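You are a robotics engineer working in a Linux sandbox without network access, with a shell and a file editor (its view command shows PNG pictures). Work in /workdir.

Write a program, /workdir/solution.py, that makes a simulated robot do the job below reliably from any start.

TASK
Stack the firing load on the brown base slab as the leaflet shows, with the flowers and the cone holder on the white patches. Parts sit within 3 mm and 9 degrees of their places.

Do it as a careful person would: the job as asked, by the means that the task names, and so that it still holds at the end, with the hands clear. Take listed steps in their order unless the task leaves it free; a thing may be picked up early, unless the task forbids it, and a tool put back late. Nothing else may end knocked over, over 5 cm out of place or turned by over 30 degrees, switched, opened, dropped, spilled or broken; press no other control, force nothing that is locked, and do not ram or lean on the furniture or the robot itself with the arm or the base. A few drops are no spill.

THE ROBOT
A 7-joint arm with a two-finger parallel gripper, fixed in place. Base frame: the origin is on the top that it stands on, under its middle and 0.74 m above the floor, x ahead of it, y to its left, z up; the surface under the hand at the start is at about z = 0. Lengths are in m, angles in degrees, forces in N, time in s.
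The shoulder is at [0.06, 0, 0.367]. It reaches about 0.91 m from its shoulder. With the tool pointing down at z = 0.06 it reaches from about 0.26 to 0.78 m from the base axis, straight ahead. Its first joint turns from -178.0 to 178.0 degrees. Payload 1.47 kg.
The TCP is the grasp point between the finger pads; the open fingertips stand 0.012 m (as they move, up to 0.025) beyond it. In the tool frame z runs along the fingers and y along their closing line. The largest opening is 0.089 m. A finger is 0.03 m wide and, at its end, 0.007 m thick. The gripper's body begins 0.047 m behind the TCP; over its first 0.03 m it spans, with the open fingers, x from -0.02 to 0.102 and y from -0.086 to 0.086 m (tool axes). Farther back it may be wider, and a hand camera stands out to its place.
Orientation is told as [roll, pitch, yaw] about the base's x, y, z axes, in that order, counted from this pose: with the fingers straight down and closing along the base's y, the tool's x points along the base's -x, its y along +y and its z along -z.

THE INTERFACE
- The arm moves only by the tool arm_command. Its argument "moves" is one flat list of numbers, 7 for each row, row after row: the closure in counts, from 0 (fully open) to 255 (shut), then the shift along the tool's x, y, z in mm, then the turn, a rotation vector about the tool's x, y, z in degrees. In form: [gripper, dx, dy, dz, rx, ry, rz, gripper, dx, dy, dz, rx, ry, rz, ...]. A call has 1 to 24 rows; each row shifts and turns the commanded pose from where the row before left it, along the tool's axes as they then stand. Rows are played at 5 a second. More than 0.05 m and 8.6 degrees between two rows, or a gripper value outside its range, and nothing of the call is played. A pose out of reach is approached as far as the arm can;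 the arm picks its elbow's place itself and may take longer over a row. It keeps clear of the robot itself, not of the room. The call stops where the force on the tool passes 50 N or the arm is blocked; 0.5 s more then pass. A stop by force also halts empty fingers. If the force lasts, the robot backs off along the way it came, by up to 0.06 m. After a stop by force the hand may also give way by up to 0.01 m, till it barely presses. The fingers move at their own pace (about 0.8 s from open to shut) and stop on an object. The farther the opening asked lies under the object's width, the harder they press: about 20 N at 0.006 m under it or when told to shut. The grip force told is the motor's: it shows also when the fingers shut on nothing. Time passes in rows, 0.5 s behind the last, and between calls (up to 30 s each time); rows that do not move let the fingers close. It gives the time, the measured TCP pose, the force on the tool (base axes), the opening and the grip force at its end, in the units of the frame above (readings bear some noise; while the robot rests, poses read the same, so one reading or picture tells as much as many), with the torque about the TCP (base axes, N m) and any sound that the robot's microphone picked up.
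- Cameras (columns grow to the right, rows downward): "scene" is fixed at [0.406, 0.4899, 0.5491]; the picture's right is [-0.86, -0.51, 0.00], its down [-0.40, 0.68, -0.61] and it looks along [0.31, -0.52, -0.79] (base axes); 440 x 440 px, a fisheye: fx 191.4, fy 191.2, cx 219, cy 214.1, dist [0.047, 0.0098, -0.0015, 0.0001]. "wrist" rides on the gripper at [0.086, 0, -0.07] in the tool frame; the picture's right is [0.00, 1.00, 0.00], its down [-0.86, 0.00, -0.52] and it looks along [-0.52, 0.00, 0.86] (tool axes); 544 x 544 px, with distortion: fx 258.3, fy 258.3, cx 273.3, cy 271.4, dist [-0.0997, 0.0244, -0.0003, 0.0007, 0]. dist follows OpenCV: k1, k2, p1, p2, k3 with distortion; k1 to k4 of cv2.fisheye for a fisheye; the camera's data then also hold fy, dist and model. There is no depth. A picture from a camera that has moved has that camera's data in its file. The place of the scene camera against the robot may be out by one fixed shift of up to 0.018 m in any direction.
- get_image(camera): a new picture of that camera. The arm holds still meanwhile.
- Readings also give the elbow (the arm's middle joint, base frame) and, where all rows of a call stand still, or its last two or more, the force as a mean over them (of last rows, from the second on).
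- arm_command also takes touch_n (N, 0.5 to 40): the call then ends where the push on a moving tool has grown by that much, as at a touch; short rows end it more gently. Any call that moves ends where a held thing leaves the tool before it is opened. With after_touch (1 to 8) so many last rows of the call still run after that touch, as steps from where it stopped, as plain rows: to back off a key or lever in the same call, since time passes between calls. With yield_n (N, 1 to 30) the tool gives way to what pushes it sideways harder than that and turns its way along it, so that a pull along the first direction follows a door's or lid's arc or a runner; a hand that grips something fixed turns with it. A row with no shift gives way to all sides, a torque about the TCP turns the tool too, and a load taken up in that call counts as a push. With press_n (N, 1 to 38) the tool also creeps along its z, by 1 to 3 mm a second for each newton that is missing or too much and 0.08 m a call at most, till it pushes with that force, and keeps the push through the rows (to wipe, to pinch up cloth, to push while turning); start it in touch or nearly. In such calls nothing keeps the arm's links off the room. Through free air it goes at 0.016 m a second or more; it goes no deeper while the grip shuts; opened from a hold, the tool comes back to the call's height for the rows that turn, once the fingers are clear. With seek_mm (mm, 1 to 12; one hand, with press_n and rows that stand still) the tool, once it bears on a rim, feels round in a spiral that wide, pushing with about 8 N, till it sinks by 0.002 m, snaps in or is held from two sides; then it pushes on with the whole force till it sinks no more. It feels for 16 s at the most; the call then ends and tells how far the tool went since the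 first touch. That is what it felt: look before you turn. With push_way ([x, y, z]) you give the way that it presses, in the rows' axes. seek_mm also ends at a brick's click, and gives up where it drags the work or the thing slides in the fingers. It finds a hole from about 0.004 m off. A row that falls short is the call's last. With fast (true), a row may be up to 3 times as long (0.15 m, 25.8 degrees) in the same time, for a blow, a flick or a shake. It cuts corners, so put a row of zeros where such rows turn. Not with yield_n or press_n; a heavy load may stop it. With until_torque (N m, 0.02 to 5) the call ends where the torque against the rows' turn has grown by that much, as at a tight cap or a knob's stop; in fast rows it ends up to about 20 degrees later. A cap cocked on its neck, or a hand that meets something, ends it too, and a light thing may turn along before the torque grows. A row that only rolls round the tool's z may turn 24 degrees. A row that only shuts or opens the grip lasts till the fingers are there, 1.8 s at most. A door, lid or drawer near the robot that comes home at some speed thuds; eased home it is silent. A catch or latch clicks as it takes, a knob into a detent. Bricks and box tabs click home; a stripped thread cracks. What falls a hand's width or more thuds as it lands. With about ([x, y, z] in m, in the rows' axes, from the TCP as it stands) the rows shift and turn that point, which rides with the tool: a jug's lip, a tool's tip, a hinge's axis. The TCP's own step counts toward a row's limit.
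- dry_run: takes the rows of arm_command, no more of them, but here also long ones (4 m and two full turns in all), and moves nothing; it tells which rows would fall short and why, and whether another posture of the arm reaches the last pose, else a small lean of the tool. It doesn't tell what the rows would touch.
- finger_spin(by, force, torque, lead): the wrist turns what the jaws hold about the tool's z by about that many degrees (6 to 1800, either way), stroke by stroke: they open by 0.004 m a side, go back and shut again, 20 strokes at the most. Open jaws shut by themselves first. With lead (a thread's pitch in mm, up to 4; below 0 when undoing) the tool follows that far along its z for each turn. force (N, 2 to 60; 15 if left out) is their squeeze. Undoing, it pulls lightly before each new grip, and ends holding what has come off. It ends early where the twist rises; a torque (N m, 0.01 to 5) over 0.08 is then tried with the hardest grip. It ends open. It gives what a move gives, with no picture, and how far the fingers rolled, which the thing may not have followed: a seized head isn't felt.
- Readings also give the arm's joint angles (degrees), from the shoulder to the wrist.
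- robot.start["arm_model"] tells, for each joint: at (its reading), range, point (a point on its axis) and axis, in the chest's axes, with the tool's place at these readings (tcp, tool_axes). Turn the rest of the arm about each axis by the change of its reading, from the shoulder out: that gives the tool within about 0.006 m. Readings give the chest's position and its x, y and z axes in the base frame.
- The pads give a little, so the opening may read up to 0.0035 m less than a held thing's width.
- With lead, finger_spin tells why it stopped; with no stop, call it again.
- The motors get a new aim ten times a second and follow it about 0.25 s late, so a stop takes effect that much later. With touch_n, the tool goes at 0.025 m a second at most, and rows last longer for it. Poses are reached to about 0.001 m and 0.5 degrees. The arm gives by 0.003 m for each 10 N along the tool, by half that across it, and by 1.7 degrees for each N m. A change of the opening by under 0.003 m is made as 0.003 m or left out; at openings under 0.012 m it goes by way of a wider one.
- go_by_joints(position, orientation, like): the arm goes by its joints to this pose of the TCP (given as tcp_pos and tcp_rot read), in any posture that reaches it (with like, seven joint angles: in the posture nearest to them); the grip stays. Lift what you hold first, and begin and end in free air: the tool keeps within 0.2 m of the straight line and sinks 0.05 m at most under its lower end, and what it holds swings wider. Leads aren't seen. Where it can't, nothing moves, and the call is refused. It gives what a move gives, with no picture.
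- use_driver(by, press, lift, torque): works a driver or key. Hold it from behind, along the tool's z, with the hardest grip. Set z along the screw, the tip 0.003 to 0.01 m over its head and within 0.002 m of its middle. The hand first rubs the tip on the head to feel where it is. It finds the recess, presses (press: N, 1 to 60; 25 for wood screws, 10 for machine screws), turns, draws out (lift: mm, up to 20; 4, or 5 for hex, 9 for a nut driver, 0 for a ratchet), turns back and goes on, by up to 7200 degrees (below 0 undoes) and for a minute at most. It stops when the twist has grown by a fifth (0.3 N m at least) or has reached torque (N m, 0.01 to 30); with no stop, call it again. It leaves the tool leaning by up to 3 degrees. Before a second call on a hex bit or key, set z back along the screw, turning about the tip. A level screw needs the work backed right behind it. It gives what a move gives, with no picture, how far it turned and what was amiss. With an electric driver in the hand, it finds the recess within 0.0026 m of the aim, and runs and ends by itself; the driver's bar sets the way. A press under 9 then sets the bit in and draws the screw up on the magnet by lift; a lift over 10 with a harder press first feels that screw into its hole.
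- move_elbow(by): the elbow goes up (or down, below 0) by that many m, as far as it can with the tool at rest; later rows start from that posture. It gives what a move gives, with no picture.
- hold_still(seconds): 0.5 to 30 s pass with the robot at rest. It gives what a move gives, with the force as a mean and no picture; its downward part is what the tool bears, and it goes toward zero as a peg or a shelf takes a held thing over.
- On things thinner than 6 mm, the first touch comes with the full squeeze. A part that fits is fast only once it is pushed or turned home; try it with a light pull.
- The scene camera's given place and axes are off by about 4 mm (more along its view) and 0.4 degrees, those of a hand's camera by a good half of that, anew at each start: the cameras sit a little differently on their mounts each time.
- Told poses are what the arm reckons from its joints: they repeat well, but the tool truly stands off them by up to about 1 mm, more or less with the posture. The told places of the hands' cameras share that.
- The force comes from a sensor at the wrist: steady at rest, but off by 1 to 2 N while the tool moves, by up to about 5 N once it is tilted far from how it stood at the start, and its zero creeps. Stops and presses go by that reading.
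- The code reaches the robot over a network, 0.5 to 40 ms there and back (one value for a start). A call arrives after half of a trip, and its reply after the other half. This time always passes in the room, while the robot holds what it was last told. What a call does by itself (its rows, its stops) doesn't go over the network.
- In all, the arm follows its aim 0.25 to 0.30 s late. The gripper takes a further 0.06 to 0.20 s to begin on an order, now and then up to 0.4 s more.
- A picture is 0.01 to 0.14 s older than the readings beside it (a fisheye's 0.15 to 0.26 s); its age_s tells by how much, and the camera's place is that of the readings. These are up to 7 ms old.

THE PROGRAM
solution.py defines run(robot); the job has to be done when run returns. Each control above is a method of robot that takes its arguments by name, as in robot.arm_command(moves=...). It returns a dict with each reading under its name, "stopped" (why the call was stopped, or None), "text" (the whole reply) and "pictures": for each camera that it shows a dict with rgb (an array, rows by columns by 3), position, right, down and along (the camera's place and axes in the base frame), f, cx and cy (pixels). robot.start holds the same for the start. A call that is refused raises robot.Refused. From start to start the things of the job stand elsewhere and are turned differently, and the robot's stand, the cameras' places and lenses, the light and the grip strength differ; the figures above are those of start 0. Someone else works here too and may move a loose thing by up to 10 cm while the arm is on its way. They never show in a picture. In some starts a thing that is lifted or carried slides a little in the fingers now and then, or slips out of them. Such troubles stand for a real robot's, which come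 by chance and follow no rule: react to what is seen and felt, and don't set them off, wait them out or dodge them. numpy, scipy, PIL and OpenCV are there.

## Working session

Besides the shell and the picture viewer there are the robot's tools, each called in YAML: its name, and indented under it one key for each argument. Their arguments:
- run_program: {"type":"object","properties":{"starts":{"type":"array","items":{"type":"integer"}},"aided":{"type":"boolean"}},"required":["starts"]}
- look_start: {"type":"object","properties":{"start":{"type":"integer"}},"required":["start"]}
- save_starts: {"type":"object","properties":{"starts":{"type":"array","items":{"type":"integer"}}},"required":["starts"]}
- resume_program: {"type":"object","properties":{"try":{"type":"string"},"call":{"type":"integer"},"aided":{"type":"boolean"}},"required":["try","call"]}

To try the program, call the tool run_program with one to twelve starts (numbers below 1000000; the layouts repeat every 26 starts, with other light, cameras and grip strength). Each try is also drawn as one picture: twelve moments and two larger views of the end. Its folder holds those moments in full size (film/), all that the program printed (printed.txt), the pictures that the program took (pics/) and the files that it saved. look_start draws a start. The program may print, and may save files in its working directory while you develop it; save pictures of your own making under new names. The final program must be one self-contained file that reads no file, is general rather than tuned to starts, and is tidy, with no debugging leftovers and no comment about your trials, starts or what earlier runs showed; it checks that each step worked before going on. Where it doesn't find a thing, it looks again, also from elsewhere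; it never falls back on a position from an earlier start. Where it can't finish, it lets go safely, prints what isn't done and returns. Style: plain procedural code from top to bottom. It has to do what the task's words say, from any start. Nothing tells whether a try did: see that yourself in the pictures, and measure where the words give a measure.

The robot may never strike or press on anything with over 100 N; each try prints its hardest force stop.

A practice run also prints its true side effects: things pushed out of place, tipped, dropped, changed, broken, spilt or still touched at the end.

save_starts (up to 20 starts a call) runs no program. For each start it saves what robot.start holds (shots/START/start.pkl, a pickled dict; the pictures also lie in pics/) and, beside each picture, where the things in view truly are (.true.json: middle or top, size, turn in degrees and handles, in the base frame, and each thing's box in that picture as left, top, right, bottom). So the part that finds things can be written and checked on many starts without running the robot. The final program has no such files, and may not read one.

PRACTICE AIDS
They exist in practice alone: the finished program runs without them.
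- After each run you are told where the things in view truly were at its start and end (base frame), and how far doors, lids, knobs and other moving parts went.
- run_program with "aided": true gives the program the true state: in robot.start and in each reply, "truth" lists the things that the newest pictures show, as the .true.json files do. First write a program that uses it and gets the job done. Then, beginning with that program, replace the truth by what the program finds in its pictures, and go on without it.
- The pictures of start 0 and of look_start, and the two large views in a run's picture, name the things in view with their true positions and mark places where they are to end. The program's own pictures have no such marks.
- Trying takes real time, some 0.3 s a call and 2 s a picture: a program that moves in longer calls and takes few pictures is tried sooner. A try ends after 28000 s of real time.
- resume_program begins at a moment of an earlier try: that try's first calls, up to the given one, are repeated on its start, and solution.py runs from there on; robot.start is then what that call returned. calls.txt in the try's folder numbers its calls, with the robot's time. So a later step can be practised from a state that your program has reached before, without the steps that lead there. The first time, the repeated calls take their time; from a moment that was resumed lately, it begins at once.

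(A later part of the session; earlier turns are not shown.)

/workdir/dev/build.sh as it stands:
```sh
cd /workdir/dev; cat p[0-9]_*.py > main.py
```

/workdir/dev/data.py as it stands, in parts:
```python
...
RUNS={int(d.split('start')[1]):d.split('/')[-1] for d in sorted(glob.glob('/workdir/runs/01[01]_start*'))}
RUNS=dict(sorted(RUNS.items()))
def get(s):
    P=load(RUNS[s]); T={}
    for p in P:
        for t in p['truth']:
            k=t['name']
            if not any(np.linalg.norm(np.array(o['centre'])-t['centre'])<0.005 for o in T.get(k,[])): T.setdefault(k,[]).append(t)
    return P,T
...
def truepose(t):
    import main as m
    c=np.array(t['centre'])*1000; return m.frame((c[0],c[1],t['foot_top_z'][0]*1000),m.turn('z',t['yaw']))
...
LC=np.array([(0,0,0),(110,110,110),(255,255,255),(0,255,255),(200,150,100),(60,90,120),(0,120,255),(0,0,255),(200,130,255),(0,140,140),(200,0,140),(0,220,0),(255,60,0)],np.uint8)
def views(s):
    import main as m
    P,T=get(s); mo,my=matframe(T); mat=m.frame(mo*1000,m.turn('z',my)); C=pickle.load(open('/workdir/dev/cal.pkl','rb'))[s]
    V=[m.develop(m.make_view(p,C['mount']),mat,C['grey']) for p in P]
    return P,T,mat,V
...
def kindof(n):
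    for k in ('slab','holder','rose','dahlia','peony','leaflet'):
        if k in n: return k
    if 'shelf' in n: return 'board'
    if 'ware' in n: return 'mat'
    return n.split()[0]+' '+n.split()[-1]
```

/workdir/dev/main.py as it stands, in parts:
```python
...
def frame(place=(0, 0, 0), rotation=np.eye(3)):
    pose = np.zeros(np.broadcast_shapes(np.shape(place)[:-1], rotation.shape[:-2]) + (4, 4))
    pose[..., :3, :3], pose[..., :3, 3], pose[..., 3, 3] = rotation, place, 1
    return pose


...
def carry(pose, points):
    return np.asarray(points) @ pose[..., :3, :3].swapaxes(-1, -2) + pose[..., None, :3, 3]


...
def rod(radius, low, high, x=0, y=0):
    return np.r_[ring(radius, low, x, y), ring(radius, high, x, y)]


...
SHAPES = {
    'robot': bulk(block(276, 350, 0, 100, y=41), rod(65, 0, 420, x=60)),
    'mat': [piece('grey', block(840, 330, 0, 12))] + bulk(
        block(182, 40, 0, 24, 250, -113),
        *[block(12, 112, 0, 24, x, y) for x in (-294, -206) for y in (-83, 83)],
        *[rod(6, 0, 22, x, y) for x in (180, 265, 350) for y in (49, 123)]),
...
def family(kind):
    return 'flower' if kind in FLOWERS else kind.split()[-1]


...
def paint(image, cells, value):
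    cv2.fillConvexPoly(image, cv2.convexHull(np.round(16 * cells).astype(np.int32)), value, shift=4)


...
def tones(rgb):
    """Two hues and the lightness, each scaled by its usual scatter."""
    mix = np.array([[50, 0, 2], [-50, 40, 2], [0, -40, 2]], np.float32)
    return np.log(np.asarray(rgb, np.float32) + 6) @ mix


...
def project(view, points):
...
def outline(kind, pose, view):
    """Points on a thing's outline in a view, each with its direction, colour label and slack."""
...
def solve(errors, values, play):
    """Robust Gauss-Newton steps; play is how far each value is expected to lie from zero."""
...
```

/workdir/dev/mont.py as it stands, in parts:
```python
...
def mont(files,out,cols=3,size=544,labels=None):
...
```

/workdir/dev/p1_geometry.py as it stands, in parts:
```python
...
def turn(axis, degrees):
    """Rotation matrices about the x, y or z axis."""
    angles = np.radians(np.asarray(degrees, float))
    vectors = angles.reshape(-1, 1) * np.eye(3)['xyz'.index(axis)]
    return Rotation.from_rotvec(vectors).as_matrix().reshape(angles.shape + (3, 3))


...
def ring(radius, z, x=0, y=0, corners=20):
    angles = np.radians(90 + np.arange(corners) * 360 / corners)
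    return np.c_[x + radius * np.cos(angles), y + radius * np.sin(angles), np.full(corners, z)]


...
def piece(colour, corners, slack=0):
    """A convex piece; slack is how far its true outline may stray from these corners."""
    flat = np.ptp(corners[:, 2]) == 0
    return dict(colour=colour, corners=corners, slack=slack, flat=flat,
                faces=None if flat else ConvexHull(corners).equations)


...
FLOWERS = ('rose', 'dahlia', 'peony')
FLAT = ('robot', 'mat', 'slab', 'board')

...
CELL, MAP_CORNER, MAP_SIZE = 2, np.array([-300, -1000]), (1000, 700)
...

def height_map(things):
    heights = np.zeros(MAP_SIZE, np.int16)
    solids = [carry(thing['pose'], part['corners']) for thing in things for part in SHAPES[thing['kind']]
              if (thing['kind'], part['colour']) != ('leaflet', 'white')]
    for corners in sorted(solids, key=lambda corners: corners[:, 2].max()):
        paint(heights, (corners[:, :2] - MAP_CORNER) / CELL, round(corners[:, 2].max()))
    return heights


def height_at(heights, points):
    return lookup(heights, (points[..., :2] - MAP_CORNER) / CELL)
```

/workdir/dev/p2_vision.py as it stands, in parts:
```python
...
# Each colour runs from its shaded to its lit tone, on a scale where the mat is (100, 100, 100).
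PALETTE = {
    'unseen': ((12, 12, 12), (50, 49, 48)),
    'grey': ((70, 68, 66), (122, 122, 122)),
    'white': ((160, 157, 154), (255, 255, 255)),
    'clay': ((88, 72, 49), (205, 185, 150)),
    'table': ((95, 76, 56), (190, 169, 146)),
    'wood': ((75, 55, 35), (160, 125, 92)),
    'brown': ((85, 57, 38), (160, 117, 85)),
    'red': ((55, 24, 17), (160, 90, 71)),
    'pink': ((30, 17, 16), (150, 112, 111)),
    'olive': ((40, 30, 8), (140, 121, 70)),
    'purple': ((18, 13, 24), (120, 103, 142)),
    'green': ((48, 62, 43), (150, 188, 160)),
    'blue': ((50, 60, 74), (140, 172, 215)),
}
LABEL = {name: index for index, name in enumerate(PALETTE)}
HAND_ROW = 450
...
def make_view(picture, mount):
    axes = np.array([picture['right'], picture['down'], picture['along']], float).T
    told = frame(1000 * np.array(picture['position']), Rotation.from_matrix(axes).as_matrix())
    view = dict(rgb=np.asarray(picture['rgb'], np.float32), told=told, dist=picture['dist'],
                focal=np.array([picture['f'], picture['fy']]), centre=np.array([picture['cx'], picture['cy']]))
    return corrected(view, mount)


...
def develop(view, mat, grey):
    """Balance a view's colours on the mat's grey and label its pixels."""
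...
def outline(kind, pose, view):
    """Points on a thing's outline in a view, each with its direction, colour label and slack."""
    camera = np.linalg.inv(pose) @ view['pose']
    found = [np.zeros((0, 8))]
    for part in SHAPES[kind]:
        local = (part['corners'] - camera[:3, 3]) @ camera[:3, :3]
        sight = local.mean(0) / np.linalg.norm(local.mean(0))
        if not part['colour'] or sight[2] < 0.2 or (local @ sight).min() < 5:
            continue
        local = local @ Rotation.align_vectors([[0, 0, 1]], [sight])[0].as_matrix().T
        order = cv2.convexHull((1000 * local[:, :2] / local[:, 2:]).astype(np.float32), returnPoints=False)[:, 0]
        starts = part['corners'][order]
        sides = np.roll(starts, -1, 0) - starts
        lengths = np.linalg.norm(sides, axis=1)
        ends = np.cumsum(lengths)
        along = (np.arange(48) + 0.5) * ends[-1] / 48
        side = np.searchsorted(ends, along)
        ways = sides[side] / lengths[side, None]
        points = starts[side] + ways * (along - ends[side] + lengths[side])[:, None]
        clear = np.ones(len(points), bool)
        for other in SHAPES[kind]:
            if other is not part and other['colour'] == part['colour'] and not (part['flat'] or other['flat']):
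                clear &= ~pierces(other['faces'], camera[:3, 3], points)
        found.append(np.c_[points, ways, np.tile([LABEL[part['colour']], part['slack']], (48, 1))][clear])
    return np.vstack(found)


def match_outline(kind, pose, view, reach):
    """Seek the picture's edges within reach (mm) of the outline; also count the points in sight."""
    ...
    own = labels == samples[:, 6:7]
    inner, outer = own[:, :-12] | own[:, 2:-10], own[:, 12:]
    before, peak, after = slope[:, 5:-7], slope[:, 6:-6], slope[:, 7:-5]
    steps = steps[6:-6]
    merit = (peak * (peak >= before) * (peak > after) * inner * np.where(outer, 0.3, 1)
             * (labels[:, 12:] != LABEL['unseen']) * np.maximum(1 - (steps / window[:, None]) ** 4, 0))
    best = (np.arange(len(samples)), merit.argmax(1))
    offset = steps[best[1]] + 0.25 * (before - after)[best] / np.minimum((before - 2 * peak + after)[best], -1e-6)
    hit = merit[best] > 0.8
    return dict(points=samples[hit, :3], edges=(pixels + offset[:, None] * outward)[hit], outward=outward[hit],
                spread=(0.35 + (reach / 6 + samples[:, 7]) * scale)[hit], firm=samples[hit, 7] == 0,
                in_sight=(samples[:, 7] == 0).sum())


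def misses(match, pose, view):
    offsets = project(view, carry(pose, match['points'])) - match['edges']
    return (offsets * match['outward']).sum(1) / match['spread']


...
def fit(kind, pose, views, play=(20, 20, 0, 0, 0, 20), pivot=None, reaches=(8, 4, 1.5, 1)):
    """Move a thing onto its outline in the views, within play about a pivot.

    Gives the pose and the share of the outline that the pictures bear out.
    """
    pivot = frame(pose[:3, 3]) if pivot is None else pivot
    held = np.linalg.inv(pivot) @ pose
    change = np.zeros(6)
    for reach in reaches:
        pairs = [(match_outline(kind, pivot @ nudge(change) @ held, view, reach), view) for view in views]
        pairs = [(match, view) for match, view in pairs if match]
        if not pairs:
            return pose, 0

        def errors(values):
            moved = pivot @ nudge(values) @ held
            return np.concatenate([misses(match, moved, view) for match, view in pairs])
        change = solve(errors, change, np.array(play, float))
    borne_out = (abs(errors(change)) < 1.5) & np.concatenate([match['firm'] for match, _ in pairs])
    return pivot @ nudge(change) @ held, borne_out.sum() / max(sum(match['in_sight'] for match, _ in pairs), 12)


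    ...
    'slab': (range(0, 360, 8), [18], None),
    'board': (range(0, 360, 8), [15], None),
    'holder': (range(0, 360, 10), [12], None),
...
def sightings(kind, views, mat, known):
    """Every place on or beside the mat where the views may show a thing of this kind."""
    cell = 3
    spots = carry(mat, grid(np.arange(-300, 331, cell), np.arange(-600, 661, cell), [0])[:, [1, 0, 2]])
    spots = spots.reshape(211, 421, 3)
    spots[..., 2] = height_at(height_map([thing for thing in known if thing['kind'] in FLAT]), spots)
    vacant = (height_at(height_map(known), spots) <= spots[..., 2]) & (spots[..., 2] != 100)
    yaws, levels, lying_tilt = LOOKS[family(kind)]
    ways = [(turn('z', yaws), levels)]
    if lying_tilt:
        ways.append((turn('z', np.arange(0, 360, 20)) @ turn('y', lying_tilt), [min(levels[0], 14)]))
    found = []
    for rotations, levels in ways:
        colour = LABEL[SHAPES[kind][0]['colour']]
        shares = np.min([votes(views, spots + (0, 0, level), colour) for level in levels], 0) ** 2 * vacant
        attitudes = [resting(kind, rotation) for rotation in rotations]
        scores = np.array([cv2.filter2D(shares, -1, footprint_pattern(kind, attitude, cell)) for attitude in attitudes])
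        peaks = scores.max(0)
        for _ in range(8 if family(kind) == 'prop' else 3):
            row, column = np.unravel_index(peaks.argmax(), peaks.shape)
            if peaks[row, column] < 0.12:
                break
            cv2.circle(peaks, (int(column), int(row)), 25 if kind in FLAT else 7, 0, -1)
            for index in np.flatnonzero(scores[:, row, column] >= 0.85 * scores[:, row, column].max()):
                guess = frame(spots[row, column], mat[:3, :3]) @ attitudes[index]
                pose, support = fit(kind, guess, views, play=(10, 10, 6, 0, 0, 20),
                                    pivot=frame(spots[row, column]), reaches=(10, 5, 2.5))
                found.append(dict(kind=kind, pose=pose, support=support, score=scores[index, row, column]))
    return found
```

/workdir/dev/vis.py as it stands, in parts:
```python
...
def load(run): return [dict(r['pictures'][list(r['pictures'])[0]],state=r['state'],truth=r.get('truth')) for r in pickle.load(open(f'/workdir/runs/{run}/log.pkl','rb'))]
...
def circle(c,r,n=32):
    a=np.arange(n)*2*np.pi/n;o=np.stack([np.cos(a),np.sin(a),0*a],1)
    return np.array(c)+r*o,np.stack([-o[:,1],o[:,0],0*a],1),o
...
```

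```bash
cd /workdir; cat > /tmp/t2.py <<'E'
import sys,time;sys.path.insert(0,'/workdir/dev')
from data import *
import main as m
P,T,mat,V=views(11); ims=[]
for i in (5,6,7,8): ims+=[V[i]['rgb'].astype(np.uint8)[:400,:,::-1],LC[V[i]['labels']][:400]]
mont(ims,'/tmp/m1.png',4,440)
# colour tracks: median colour by lightness bin, interior pixels of true things
C={}
for s in RUNS:
    P,T,mat,V=views(s); cal=pickle.load(open('/workdir/dev/cal.pkl','rb'))[s]
    for v in V[3:]:
        bal=np.linalg.solve(np.array([[2, 0, 0.33], [-2, 2, 0.33], [0, -2, 0.33]]).T,cv2.GaussianBlur(v['contrast'],(0,0),.8).reshape(-1,3).T).T.reshape(544,544,3)
        for k in T:
            kk=kindof(k)
            if m.family(kk) not in ('prop','flower','cone'): continue
            for t in T[k]:
                if t.get('tilt',0)>5: continue
                po=truepose(t); 
                if 'cone' in kk: po=po@m.frame((0,-2.3,0))
                c=m.SHAPES[kk][0]['corners'] if 'flower'!=m.family(kk) else m.rod(14,2,26)
                if 'cone' in kk: c=c*[1,1,0]+np.c_[np.zeros((len(c),2)),np.maximum(c[:,2],14)]
                px=m.project(v,m.carry(po,c))
                if (px<5).any() or (px>(540,310)).any(): continue
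                mk=np.zeros((544,544),np.uint8); m.paint(mk,px,1); mk=cv2.erode(mk,np.ones((7,7) if 'cone' not in kk else (5,5)))
                C.setdefault(kk.split()[-1] if 'prop' in kk else kk,[]).append(bal[mk>0])
for k in C:
    a=np.vstack(C[k]); L=a.mean(1); print(k,len(a))
    for lo,hi in ((0,4),(4,20),(20,50),(50,80),(80,96),(96,100)):
        b=a[(L>=np.percentile(L,lo))&(L<=np.percentile(L,hi))]; t=m.tones(b); print('   ',np.median(b,0).round(),np.median(t,0)[:2].round(1),(np.percentile(t,84,0)-np.percentile(t,16,0))[:2].round(1)/2,end='')
        if hi==50: print()
    print()
E
python /tmp/t2.py
```

```text
prop 142419
    [76. 63. 44.] [ 8.5 12.1] [1.15 1.9 ]    [96. 81. 59.] [ 8.2 11.7] [1.1  1.45]    [118. 101.  75.] [ 7.5 10.8] [0.8  1.15]
    [147. 128.  98.] [6.5 9.9] [0.6 0.6]    [180. 160. 126.] [5.7 9.1] [0.7  0.85]    [220. 202. 165.] [4.5 7.8] [1.6 0.5]
rose 17050
    [30. 17. 16.] [22.9  2.3] [2.8 1.5]    [39. 24. 23.] [19.8  1.6] [2.25 1.2 ]    [49. 32. 32.] [17.6  0.9] [1.9 1. ]
    [62. 43. 43.] [15.7  0.3] [1.35 0.75]    [81. 59. 59.] [14.5 -0.1] [1.  0.7]    [108.  81.  81.] [13.4 -0.4] [1.   0.65]
peony 36163
    [14. 10. 18.] [ 12.3 -17.5] [2.1  2.35]    [23. 17. 29.] [ 10.1 -15.5] [1.65 1.8 ]    [32. 26. 40.] [  8.4 -14.4] [1.2  1.25]
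    [44. 37. 54.] [  7.5 -13.5] [1.   0.95]    [62. 53. 75.] [  7.  -13.1] [0.85 0.8 ]    [ 84.  72. 102.] [  6.8 -13. ] [0.7 0.6]
white cone 5295
    [91. 82. 73.] [4.9 4.7] [1.1  1.15]    [111. 101.  91.] [4.  3.5] [1.6  1.45]    [136. 126. 118.] [2.6 2.2] [1.55 1.15]
    [187. 184. 183.] [0.9 0.1] [0.7  0.45]    [228. 232. 234.] [-0.1 -0.4] [1.3  0.45]    [252. 259. 262.] [-0.3 -0.5] [1.05 0.55]
blue cone 5171
    [46. 52. 60.] [-5.5 -4.9] [1.2 1.3]    [57. 66. 78.] [-6.7 -6.8] [1.5  1.45]    [ 68.  81. 100.] [-8.3 -8.1] [1.2  0.95]
    [ 91. 112. 143.] [-10.   -9.5] [1.35 0.8 ]    [128. 162. 210.] [-11.2 -10. ] [0.65 0.4 ]    [151. 189. 243.] [-11.2  -9.7] [0.6  0.65]
dahlia 16010
    [40. 32. 12.] [10.4 30.2] [1.15 4.2 ]    [55. 44. 19.] [ 9.7 27.6] [1.2  4.25]    [69. 56. 27.] [ 9.1 25.5] [1.  3.1]
    [85. 71. 36.] [ 8.5 23.8] [0.8 2.5]    [108.  91.  50.] [ 7.9 22. ] [0.75 1.9 ]    [139. 120.  70.] [ 6.8 20.2] [0.8 1.6]
green cone 3119
    [47. 57. 39.] [-8.1 13.7] [1.25 1.4 ]    [57. 70. 49.] [-9.3 13.5] [1.1 1.7]    [68. 85. 65.] [-10.8  10.3] [1. 1.]
    [ 81. 104.  80.] [-12.    9.2] [1.4 1. ]    [140. 184. 153.] [-13.2   7. ] [0.6 0.8]    [161. 211. 178.] [-13.2   6.4] [0.4 0.3]
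```

View /tmp/m1.png

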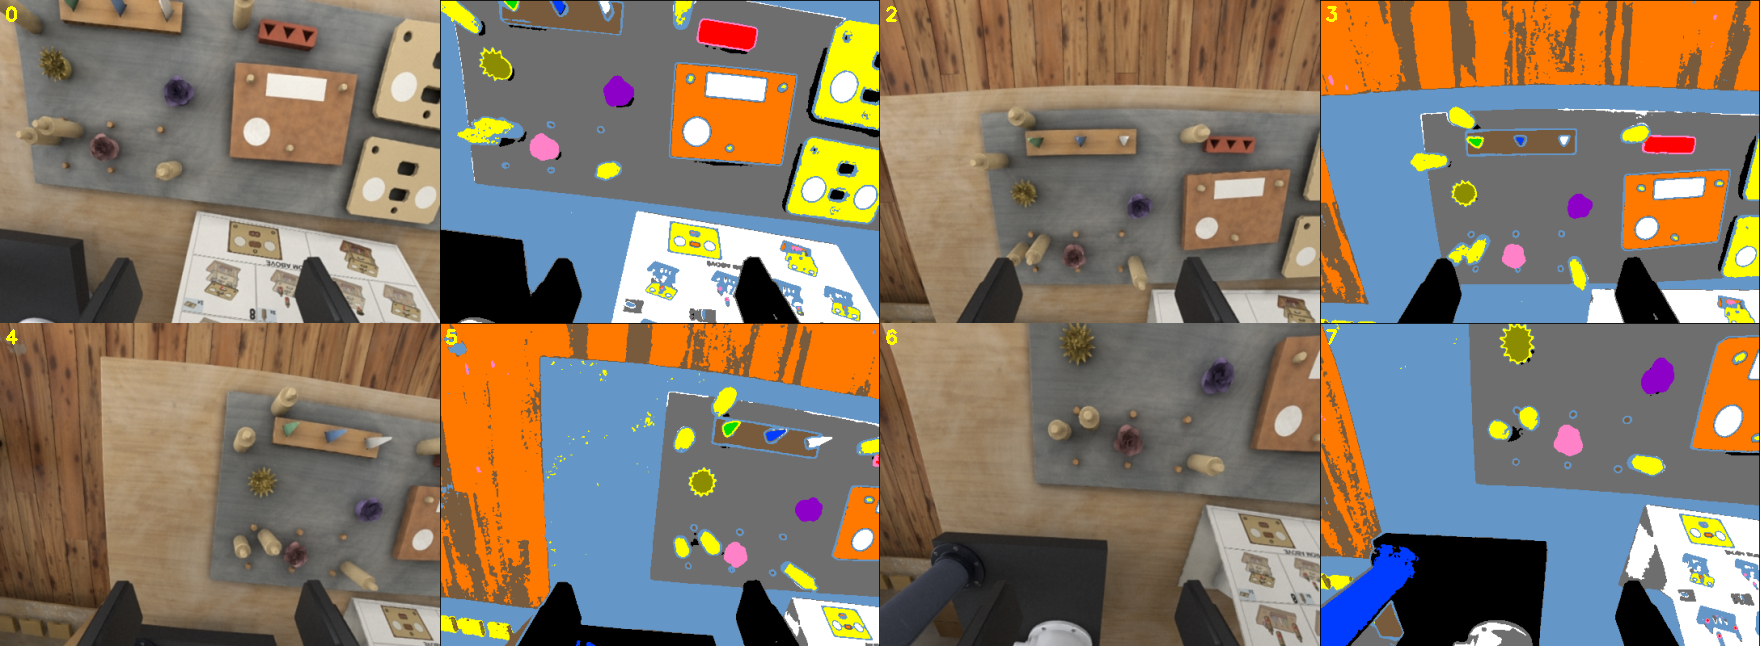

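```bash
cd /workdir; python - <<'E'
s=open('dev/p2_vision.py').read()
def rep(a,b):
    global s
    assert s.count(a)==1,(a,s.count(a)); s=s.replace(a,b)
a=s.index("PALETTE = {");b=s.index("LABEL = ")
s=s[:a]+'''PALETTE = {
    'unseen': ((12, 12, 12), (44, 43, 43)),
    'grey': ((68, 65, 62), (122, 122, 122)),
    'white': ((142, 135, 128), (255, 258, 260)),
    'clay': ((76, 63, 43), (220, 200, 163)),
    'table': ((92, 74, 55), (190, 169, 146)),
    'wood': ((75, 55, 35), (160, 125, 92)),
    'brown': ((85, 57, 38), (160, 117, 85)),
    'red': ((55, 24, 17), (160, 90, 71)),
    'pink': ((30, 17, 16), (150, 117, 118)),
    'olive': ((40, 32, 12), (165, 145, 90)),
    'purple': ((14, 10, 18), (120, 105, 146)),
    'green': ((47, 57, 39), (161, 211, 178)),
    'blue': ((46, 52, 60), (151, 189, 243)),
}
'''+s[b:]
rep("""        found.append(np.c_[points, ways, np.tile([LABEL[part['colour']], part['slack']], (48, 1))][clear])""",
"""        traits = [LABEL[part['colour']], part['slack'], part['flat']]
        found.append(np.c_[points, ways, np.tile(traits, (48, 1))][clear])""")
rep("np.zeros((0, 8))","np.zeros((0, 9))")
rep('each with its direction, colour label and slack.','each with its direction, colour label, slack and flatness.')
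rep("""    hit = merit[best] > 0.8
""","""    hit = merit[best] > 0.8
    firm = samples[:, 7] == 0
    worth = firm * np.where(outer[best] & (samples[:, 8] == 0), 0.25, 1)
""")
rep("""firm=samples[hit, 7] == 0,
                in_sight=(samples[:, 7] == 0).sum())""","worth=worth[hit], in_sight=firm.sum())")
rep("""(abs(errors(change)) < 1.5) & np.concatenate([match['firm'] for match, _ in pairs])""","""(abs(errors(change)) < 1.5) * np.concatenate([match['worth'] for match, _ in pairs])""")
rep("""    spots[..., 2] = height_at(height_map([thing for thing in known if thing['kind'] in FLAT]), spots)
    vacant = (height_at(height_map(known), spots) <= spots[..., 2]) & (spots[..., 2] != 100)
""","""    colour = SHAPES[kind][0]['colour']
    spots[..., 2] = height_at(ground_map(known), spots) + (RAIL if kind == 'board' else 0)
    taken = [thing for thing in known if thing['kind'] not in FLAT
             or any(part['colour'] == colour for part in SHAPES[thing['kind']])]
    vacant = height_at(cv2.dilate(height_map(taken), np.ones((3, 3))), spots) == 0
    if family(kind) in ('flower', 'holder', 'cone') and colour != 'white':
        vacant = height_at(height_map([thing for thing in known if thing['kind'] in ('robot', 'leaflet')]), spots) == 0
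""")
rep("""        colour = LABEL[SHAPES[kind][0]['colour']]
""","")
rep("level), colour) for","level), LABEL[colour]) for")
rep("'board': (range(0, 360, 8), [15], None)","'board': (range(0, 360, 8), [9], None)")
open('dev/p2_vision.py','w').write(s)
s=open('dev/p1_geometry.py').read()
rep("FLAT = ('robot', 'mat', 'slab', 'board')","FLAT = ('mat', 'slab', 'board')\nRAIL = 12")
rep('''def height_map(things):
    heights = np.zeros(MAP_SIZE, np.int16)
    solids = [carry(thing['pose'], part['corners']) for thing in things for part in SHAPES[thing['kind']]
              if (thing['kind'], part['colour']) != ('leaflet', 'white')]
    for corners in sorted(solids, key=lambda corners: corners[:, 2].max()):
        paint(heights, (corners[:, :2] - MAP_CORNER) / CELL, round(corners[:, 2].max()))
    return heights
''','''def painted_heights(solids):
    heights = np.zeros(MAP_SIZE, np.int16)
    for corners in sorted(solids, key=lambda corners: corners[:, 2].max()):
        paint(heights, (corners[:, :2] - MAP_CORNER) / CELL, round(corners[:, 2].max()))
    return heights


def height_map(things):
    """How high these things reach; the leaning leaflet counts by the steps behind its face."""
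    return painted_heights([carry(thing['pose'], part['corners']) for thing in things
                            for part in SHAPES[thing['kind']][thing['kind'] == 'leaflet':]])


def ground_map(things):
    """The heights of the tops that something can stand on."""
    return painted_heights([carry(thing['pose'], SHAPES[thing['kind']][0]['corners'])
                            for thing in things if thing['kind'] in FLAT])
''')
open('dev/p1_geometry.py','w').write(s)
E
sh dev/build.sh; cat > /tmp/t2.py <<'E'
import sys,time;sys.path.insert(0,'/workdir/dev')
from data import *
import main as m
from scipy.optimize import minimize
mat=m.frame((555.3,18,0),m.turn('z',135)); grey=np.array([99,96,86.]); mount=np.array([-.4,-.85,-2.8,.13,.24,.12])
def V(run,ids): P=load(run); return [m.develop(m.make_view(P[i],mount),mat,grey) for i in ids],P
def shape_fit(kinds,mk,g0,sets):
    def cost(g,show=False):
        tot=0;n=0
        for kind in kinds: m.SHAPES[kind]=mk(kind,g)
        for kind,pose,views in sets:
          for v in views:
            p,q=m.fit(kind,pose,[v],play=(3,3,.3,0,0,0),reaches=(3,1.5)); a=m.match_outline(kind,p,v,1.5)
            if a is None: continue
            r=m.misses(a,p,v); w=a['worth']>.5; tot+=np.log1p(r[w]**2).sum()+1.5*(a['in_sight']-w.sum()); n+=a['in_sight']
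            if show: print('   ',kind,p[:3,3]-pose[:3,3],round(q,2),np.median(r[w]*a['spread'][w]).round(2))
        return tot/n
    r=minimize(cost,g0,method='Nelder-Mead',options=dict(initial_simplex=np.vstack([g0,g0+np.diag(np.maximum(0.3,0.1*np.array(g0)))]),maxfev=150)); print(r.x,r.fun,cost(g0)); cost(r.x,True)
W,P=V('006_start0',range(17,24))
shape_fit(['blue cone'],lambda k,g:[m.piece('blue',np.vstack([m.ring(r,z,corners=3) for r,z in ((g[0],0),(g[0],g[1]),(g[2],g[3]))]))],[9.2,20,2.5,58],[('blue cone',mat@m.frame((250,-114.3,12)),W)])
W,P=V('008_start0',range(0,2)); W2,P2=V('009_start0',range(12,14))
tp=lambda P,i,n:truepose([t for t in P[i]['truth'] if n in t['name']][0])
fs=m.flower_shape
shape_fit(['rose','peony'],lambda k,g:[m.piece('pink' if k=='rose' else 'purple',m.rod(g[0],0,g[1])),fs('pink' if k=='rose' else 'purple',20,36)[1]],[15,14],[('rose',tp(P,i,'rose'),[W[i]]) for i in (0,1)]+[('peony',tp(P2,12+i,'peony'),[W2[i]]) for i in (0,1)])
P=load('008_start0'); S=[]
for i,p in enumerate(P):
    for t in p['truth']:
        if 'tall' in t['name'] and t['foot_top_z'][0]<0.013 and np.linalg.norm((np.array(t['centre'])-p['state']['tcp_pos'])[:2])<0.005: S.append(('tall prop',truepose(t),V('008_start0',[i])[0]))
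shape_fit(['tall prop'],lambda k,g:[m.piece('clay',m.rod(g[0],0,g[1])),m.piece('clay',m.rod(g[2],g[1]-1,g[3]))],[12.5,70,5.2,88],S)
E
python /tmp/t2.py
```

```text
[ 9.68 19.55  2.67 51.92] 0.18214900428398528 0.5293021310098479
    blue cone [-1.76  2.66  0.05] 0.9 -0.08
    blue cone [-2.6   0.63 -0.01] 0.96 0.05
    blue cone [0.3  0.33 0.03] 0.87 -0.11
    blue cone [-3.44 -2.47  0.  ] 0.94 0.06
    blue cone [-5.68 -4.85  0.14] 0.79 -0.08
    blue cone [-0.36 -2.07 -0.  ] 0.96 0.06
    blue cone [ 1.85 -1.46 -0.  ] 0.94 0.06
[16.66 12.17] 0.8513728586387371 1.1552008643426823
    rose [-0.8  -1.8   0.04] 0.26 -0.16
    rose [-0.48 -2.05  0.04] 0.02 nan
    peony [-1.14  0.2  -0.01] 0.71 0.1
    peony [ 0.96  0.9  -0.02] 0.02 nan
[12.51 69.1   5.27 86.58] 0.45893816288700096 0.5186512999318246
    tall prop [-0.02  0.84  0.05] 0.93 -0.1
    tall prop [ 0.54 -0.32  0.3 ] 0.54 -0.21
    tall prop [-0.08 -0.15  0.11] 0.98 -0.21
    tall prop [-0.19  0.11  0.3 ] 0.84 -0.02
    tall prop [-0.2   0.11  0.08] 0.95 -0.19
    tall prop [-0.34 -0.73  0.11] 0.61 -0.06
numpy/_core/fromnumeric.py:3860: RuntimeWarning: Mean of empty slice.
  return _methods._mean(a, axis=axis, dtype=dtype,
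numpy/_core/_methods.py:144: RuntimeWarning: invalid value encountered in scalar divide
  ret = ret.dtype.type(ret / rcount)
```

```bash
cd /workdir; cat >> dev/data.py <<'E'
def zoom(view,things,at,r=70,s=3,labels=False):
    import main as m
    c=m.project(view,np.array(at,float)); M=np.array([[s,0,s*(r-c[0])],[0,s,s*(r-c[1])]])
    src=LC[view['labels']] if labels else (255*(np.clip(view['rgb'],0,255)/255)**0.7).astype(np.uint8)[...,::-1]
    im=cv2.warpAffine(src,M,(2*r*s,2*r*s),flags=cv2.INTER_NEAREST if labels else cv2.INTER_CUBIC)
    for k,T in things:
        for p in m.project(view,m.carry(T,m.outline(k,T,view)[:,:3])): cv2.circle(im,tuple(int(round(x)) for x in M@[*p,1]),1,(0,255,0),-1)
        a=m.match_outline(k,T,view,1.5)
        if a:
            for p in a['edges']: cv2.circle(im,tuple(int(round(x)) for x in M@[*p,1]),1,(0,0,255),-1)
    return im
E
cat > /tmp/t2.py <<'E'
import sys,time;sys.path.insert(0,'/workdir/dev')
from data import *
import main as m
from scipy.optimize import minimize
mat=m.frame((555.3,18,0),m.turn('z',135)); grey=np.array([99,96,86.]); mount=np.array([-.4,-.85,-2.8,.13,.24,.12])
def V(run,ids): P=load(run); return [m.develop(m.make_view(P[i],mount),mat,grey) for i in ids],P
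tp=lambda P,i,n:truepose([t for t in P[i]['truth'] if n in t['name']][0])
ims=[]
m.SHAPES['blue cone']=[m.piece('blue',np.vstack([m.ring(r,z,corners=3) for r,z in ((9.2,12),(9.2,20),(2.5,58))]))]
W,P=V('006_start0',range(17,24)); p,q=m.fit('blue cone',mat@m.frame((250,-114.3,12)),W,play=(5,5,2,0,0,0)); print(q,(np.linalg.inv(mat)@p)[:3,3])
for i in (0,2,4,6): ims.append(zoom(W[i],[('blue cone',p)],p[:3,3]+[0,0,30],35,6))
for run,ids,k in (('008_start0',(0,1),'rose'),('009_start0',(12,13),'peony')):
    W,P=V(run,ids)
    for v,i in zip(W,ids):
        p=tp(P,i,k); ims+=[zoom(v,[(k,p)],p[:3,3]+[0,0,10]),zoom(v,[],p[:3,3]+[0,0,10],labels=True)]
mont(ims,'/tmp/m1.png',4,None)
E
python /tmp/t2.py
```

```text
0.6916167664670658 [ 250.54 -114.69   14.67]
```

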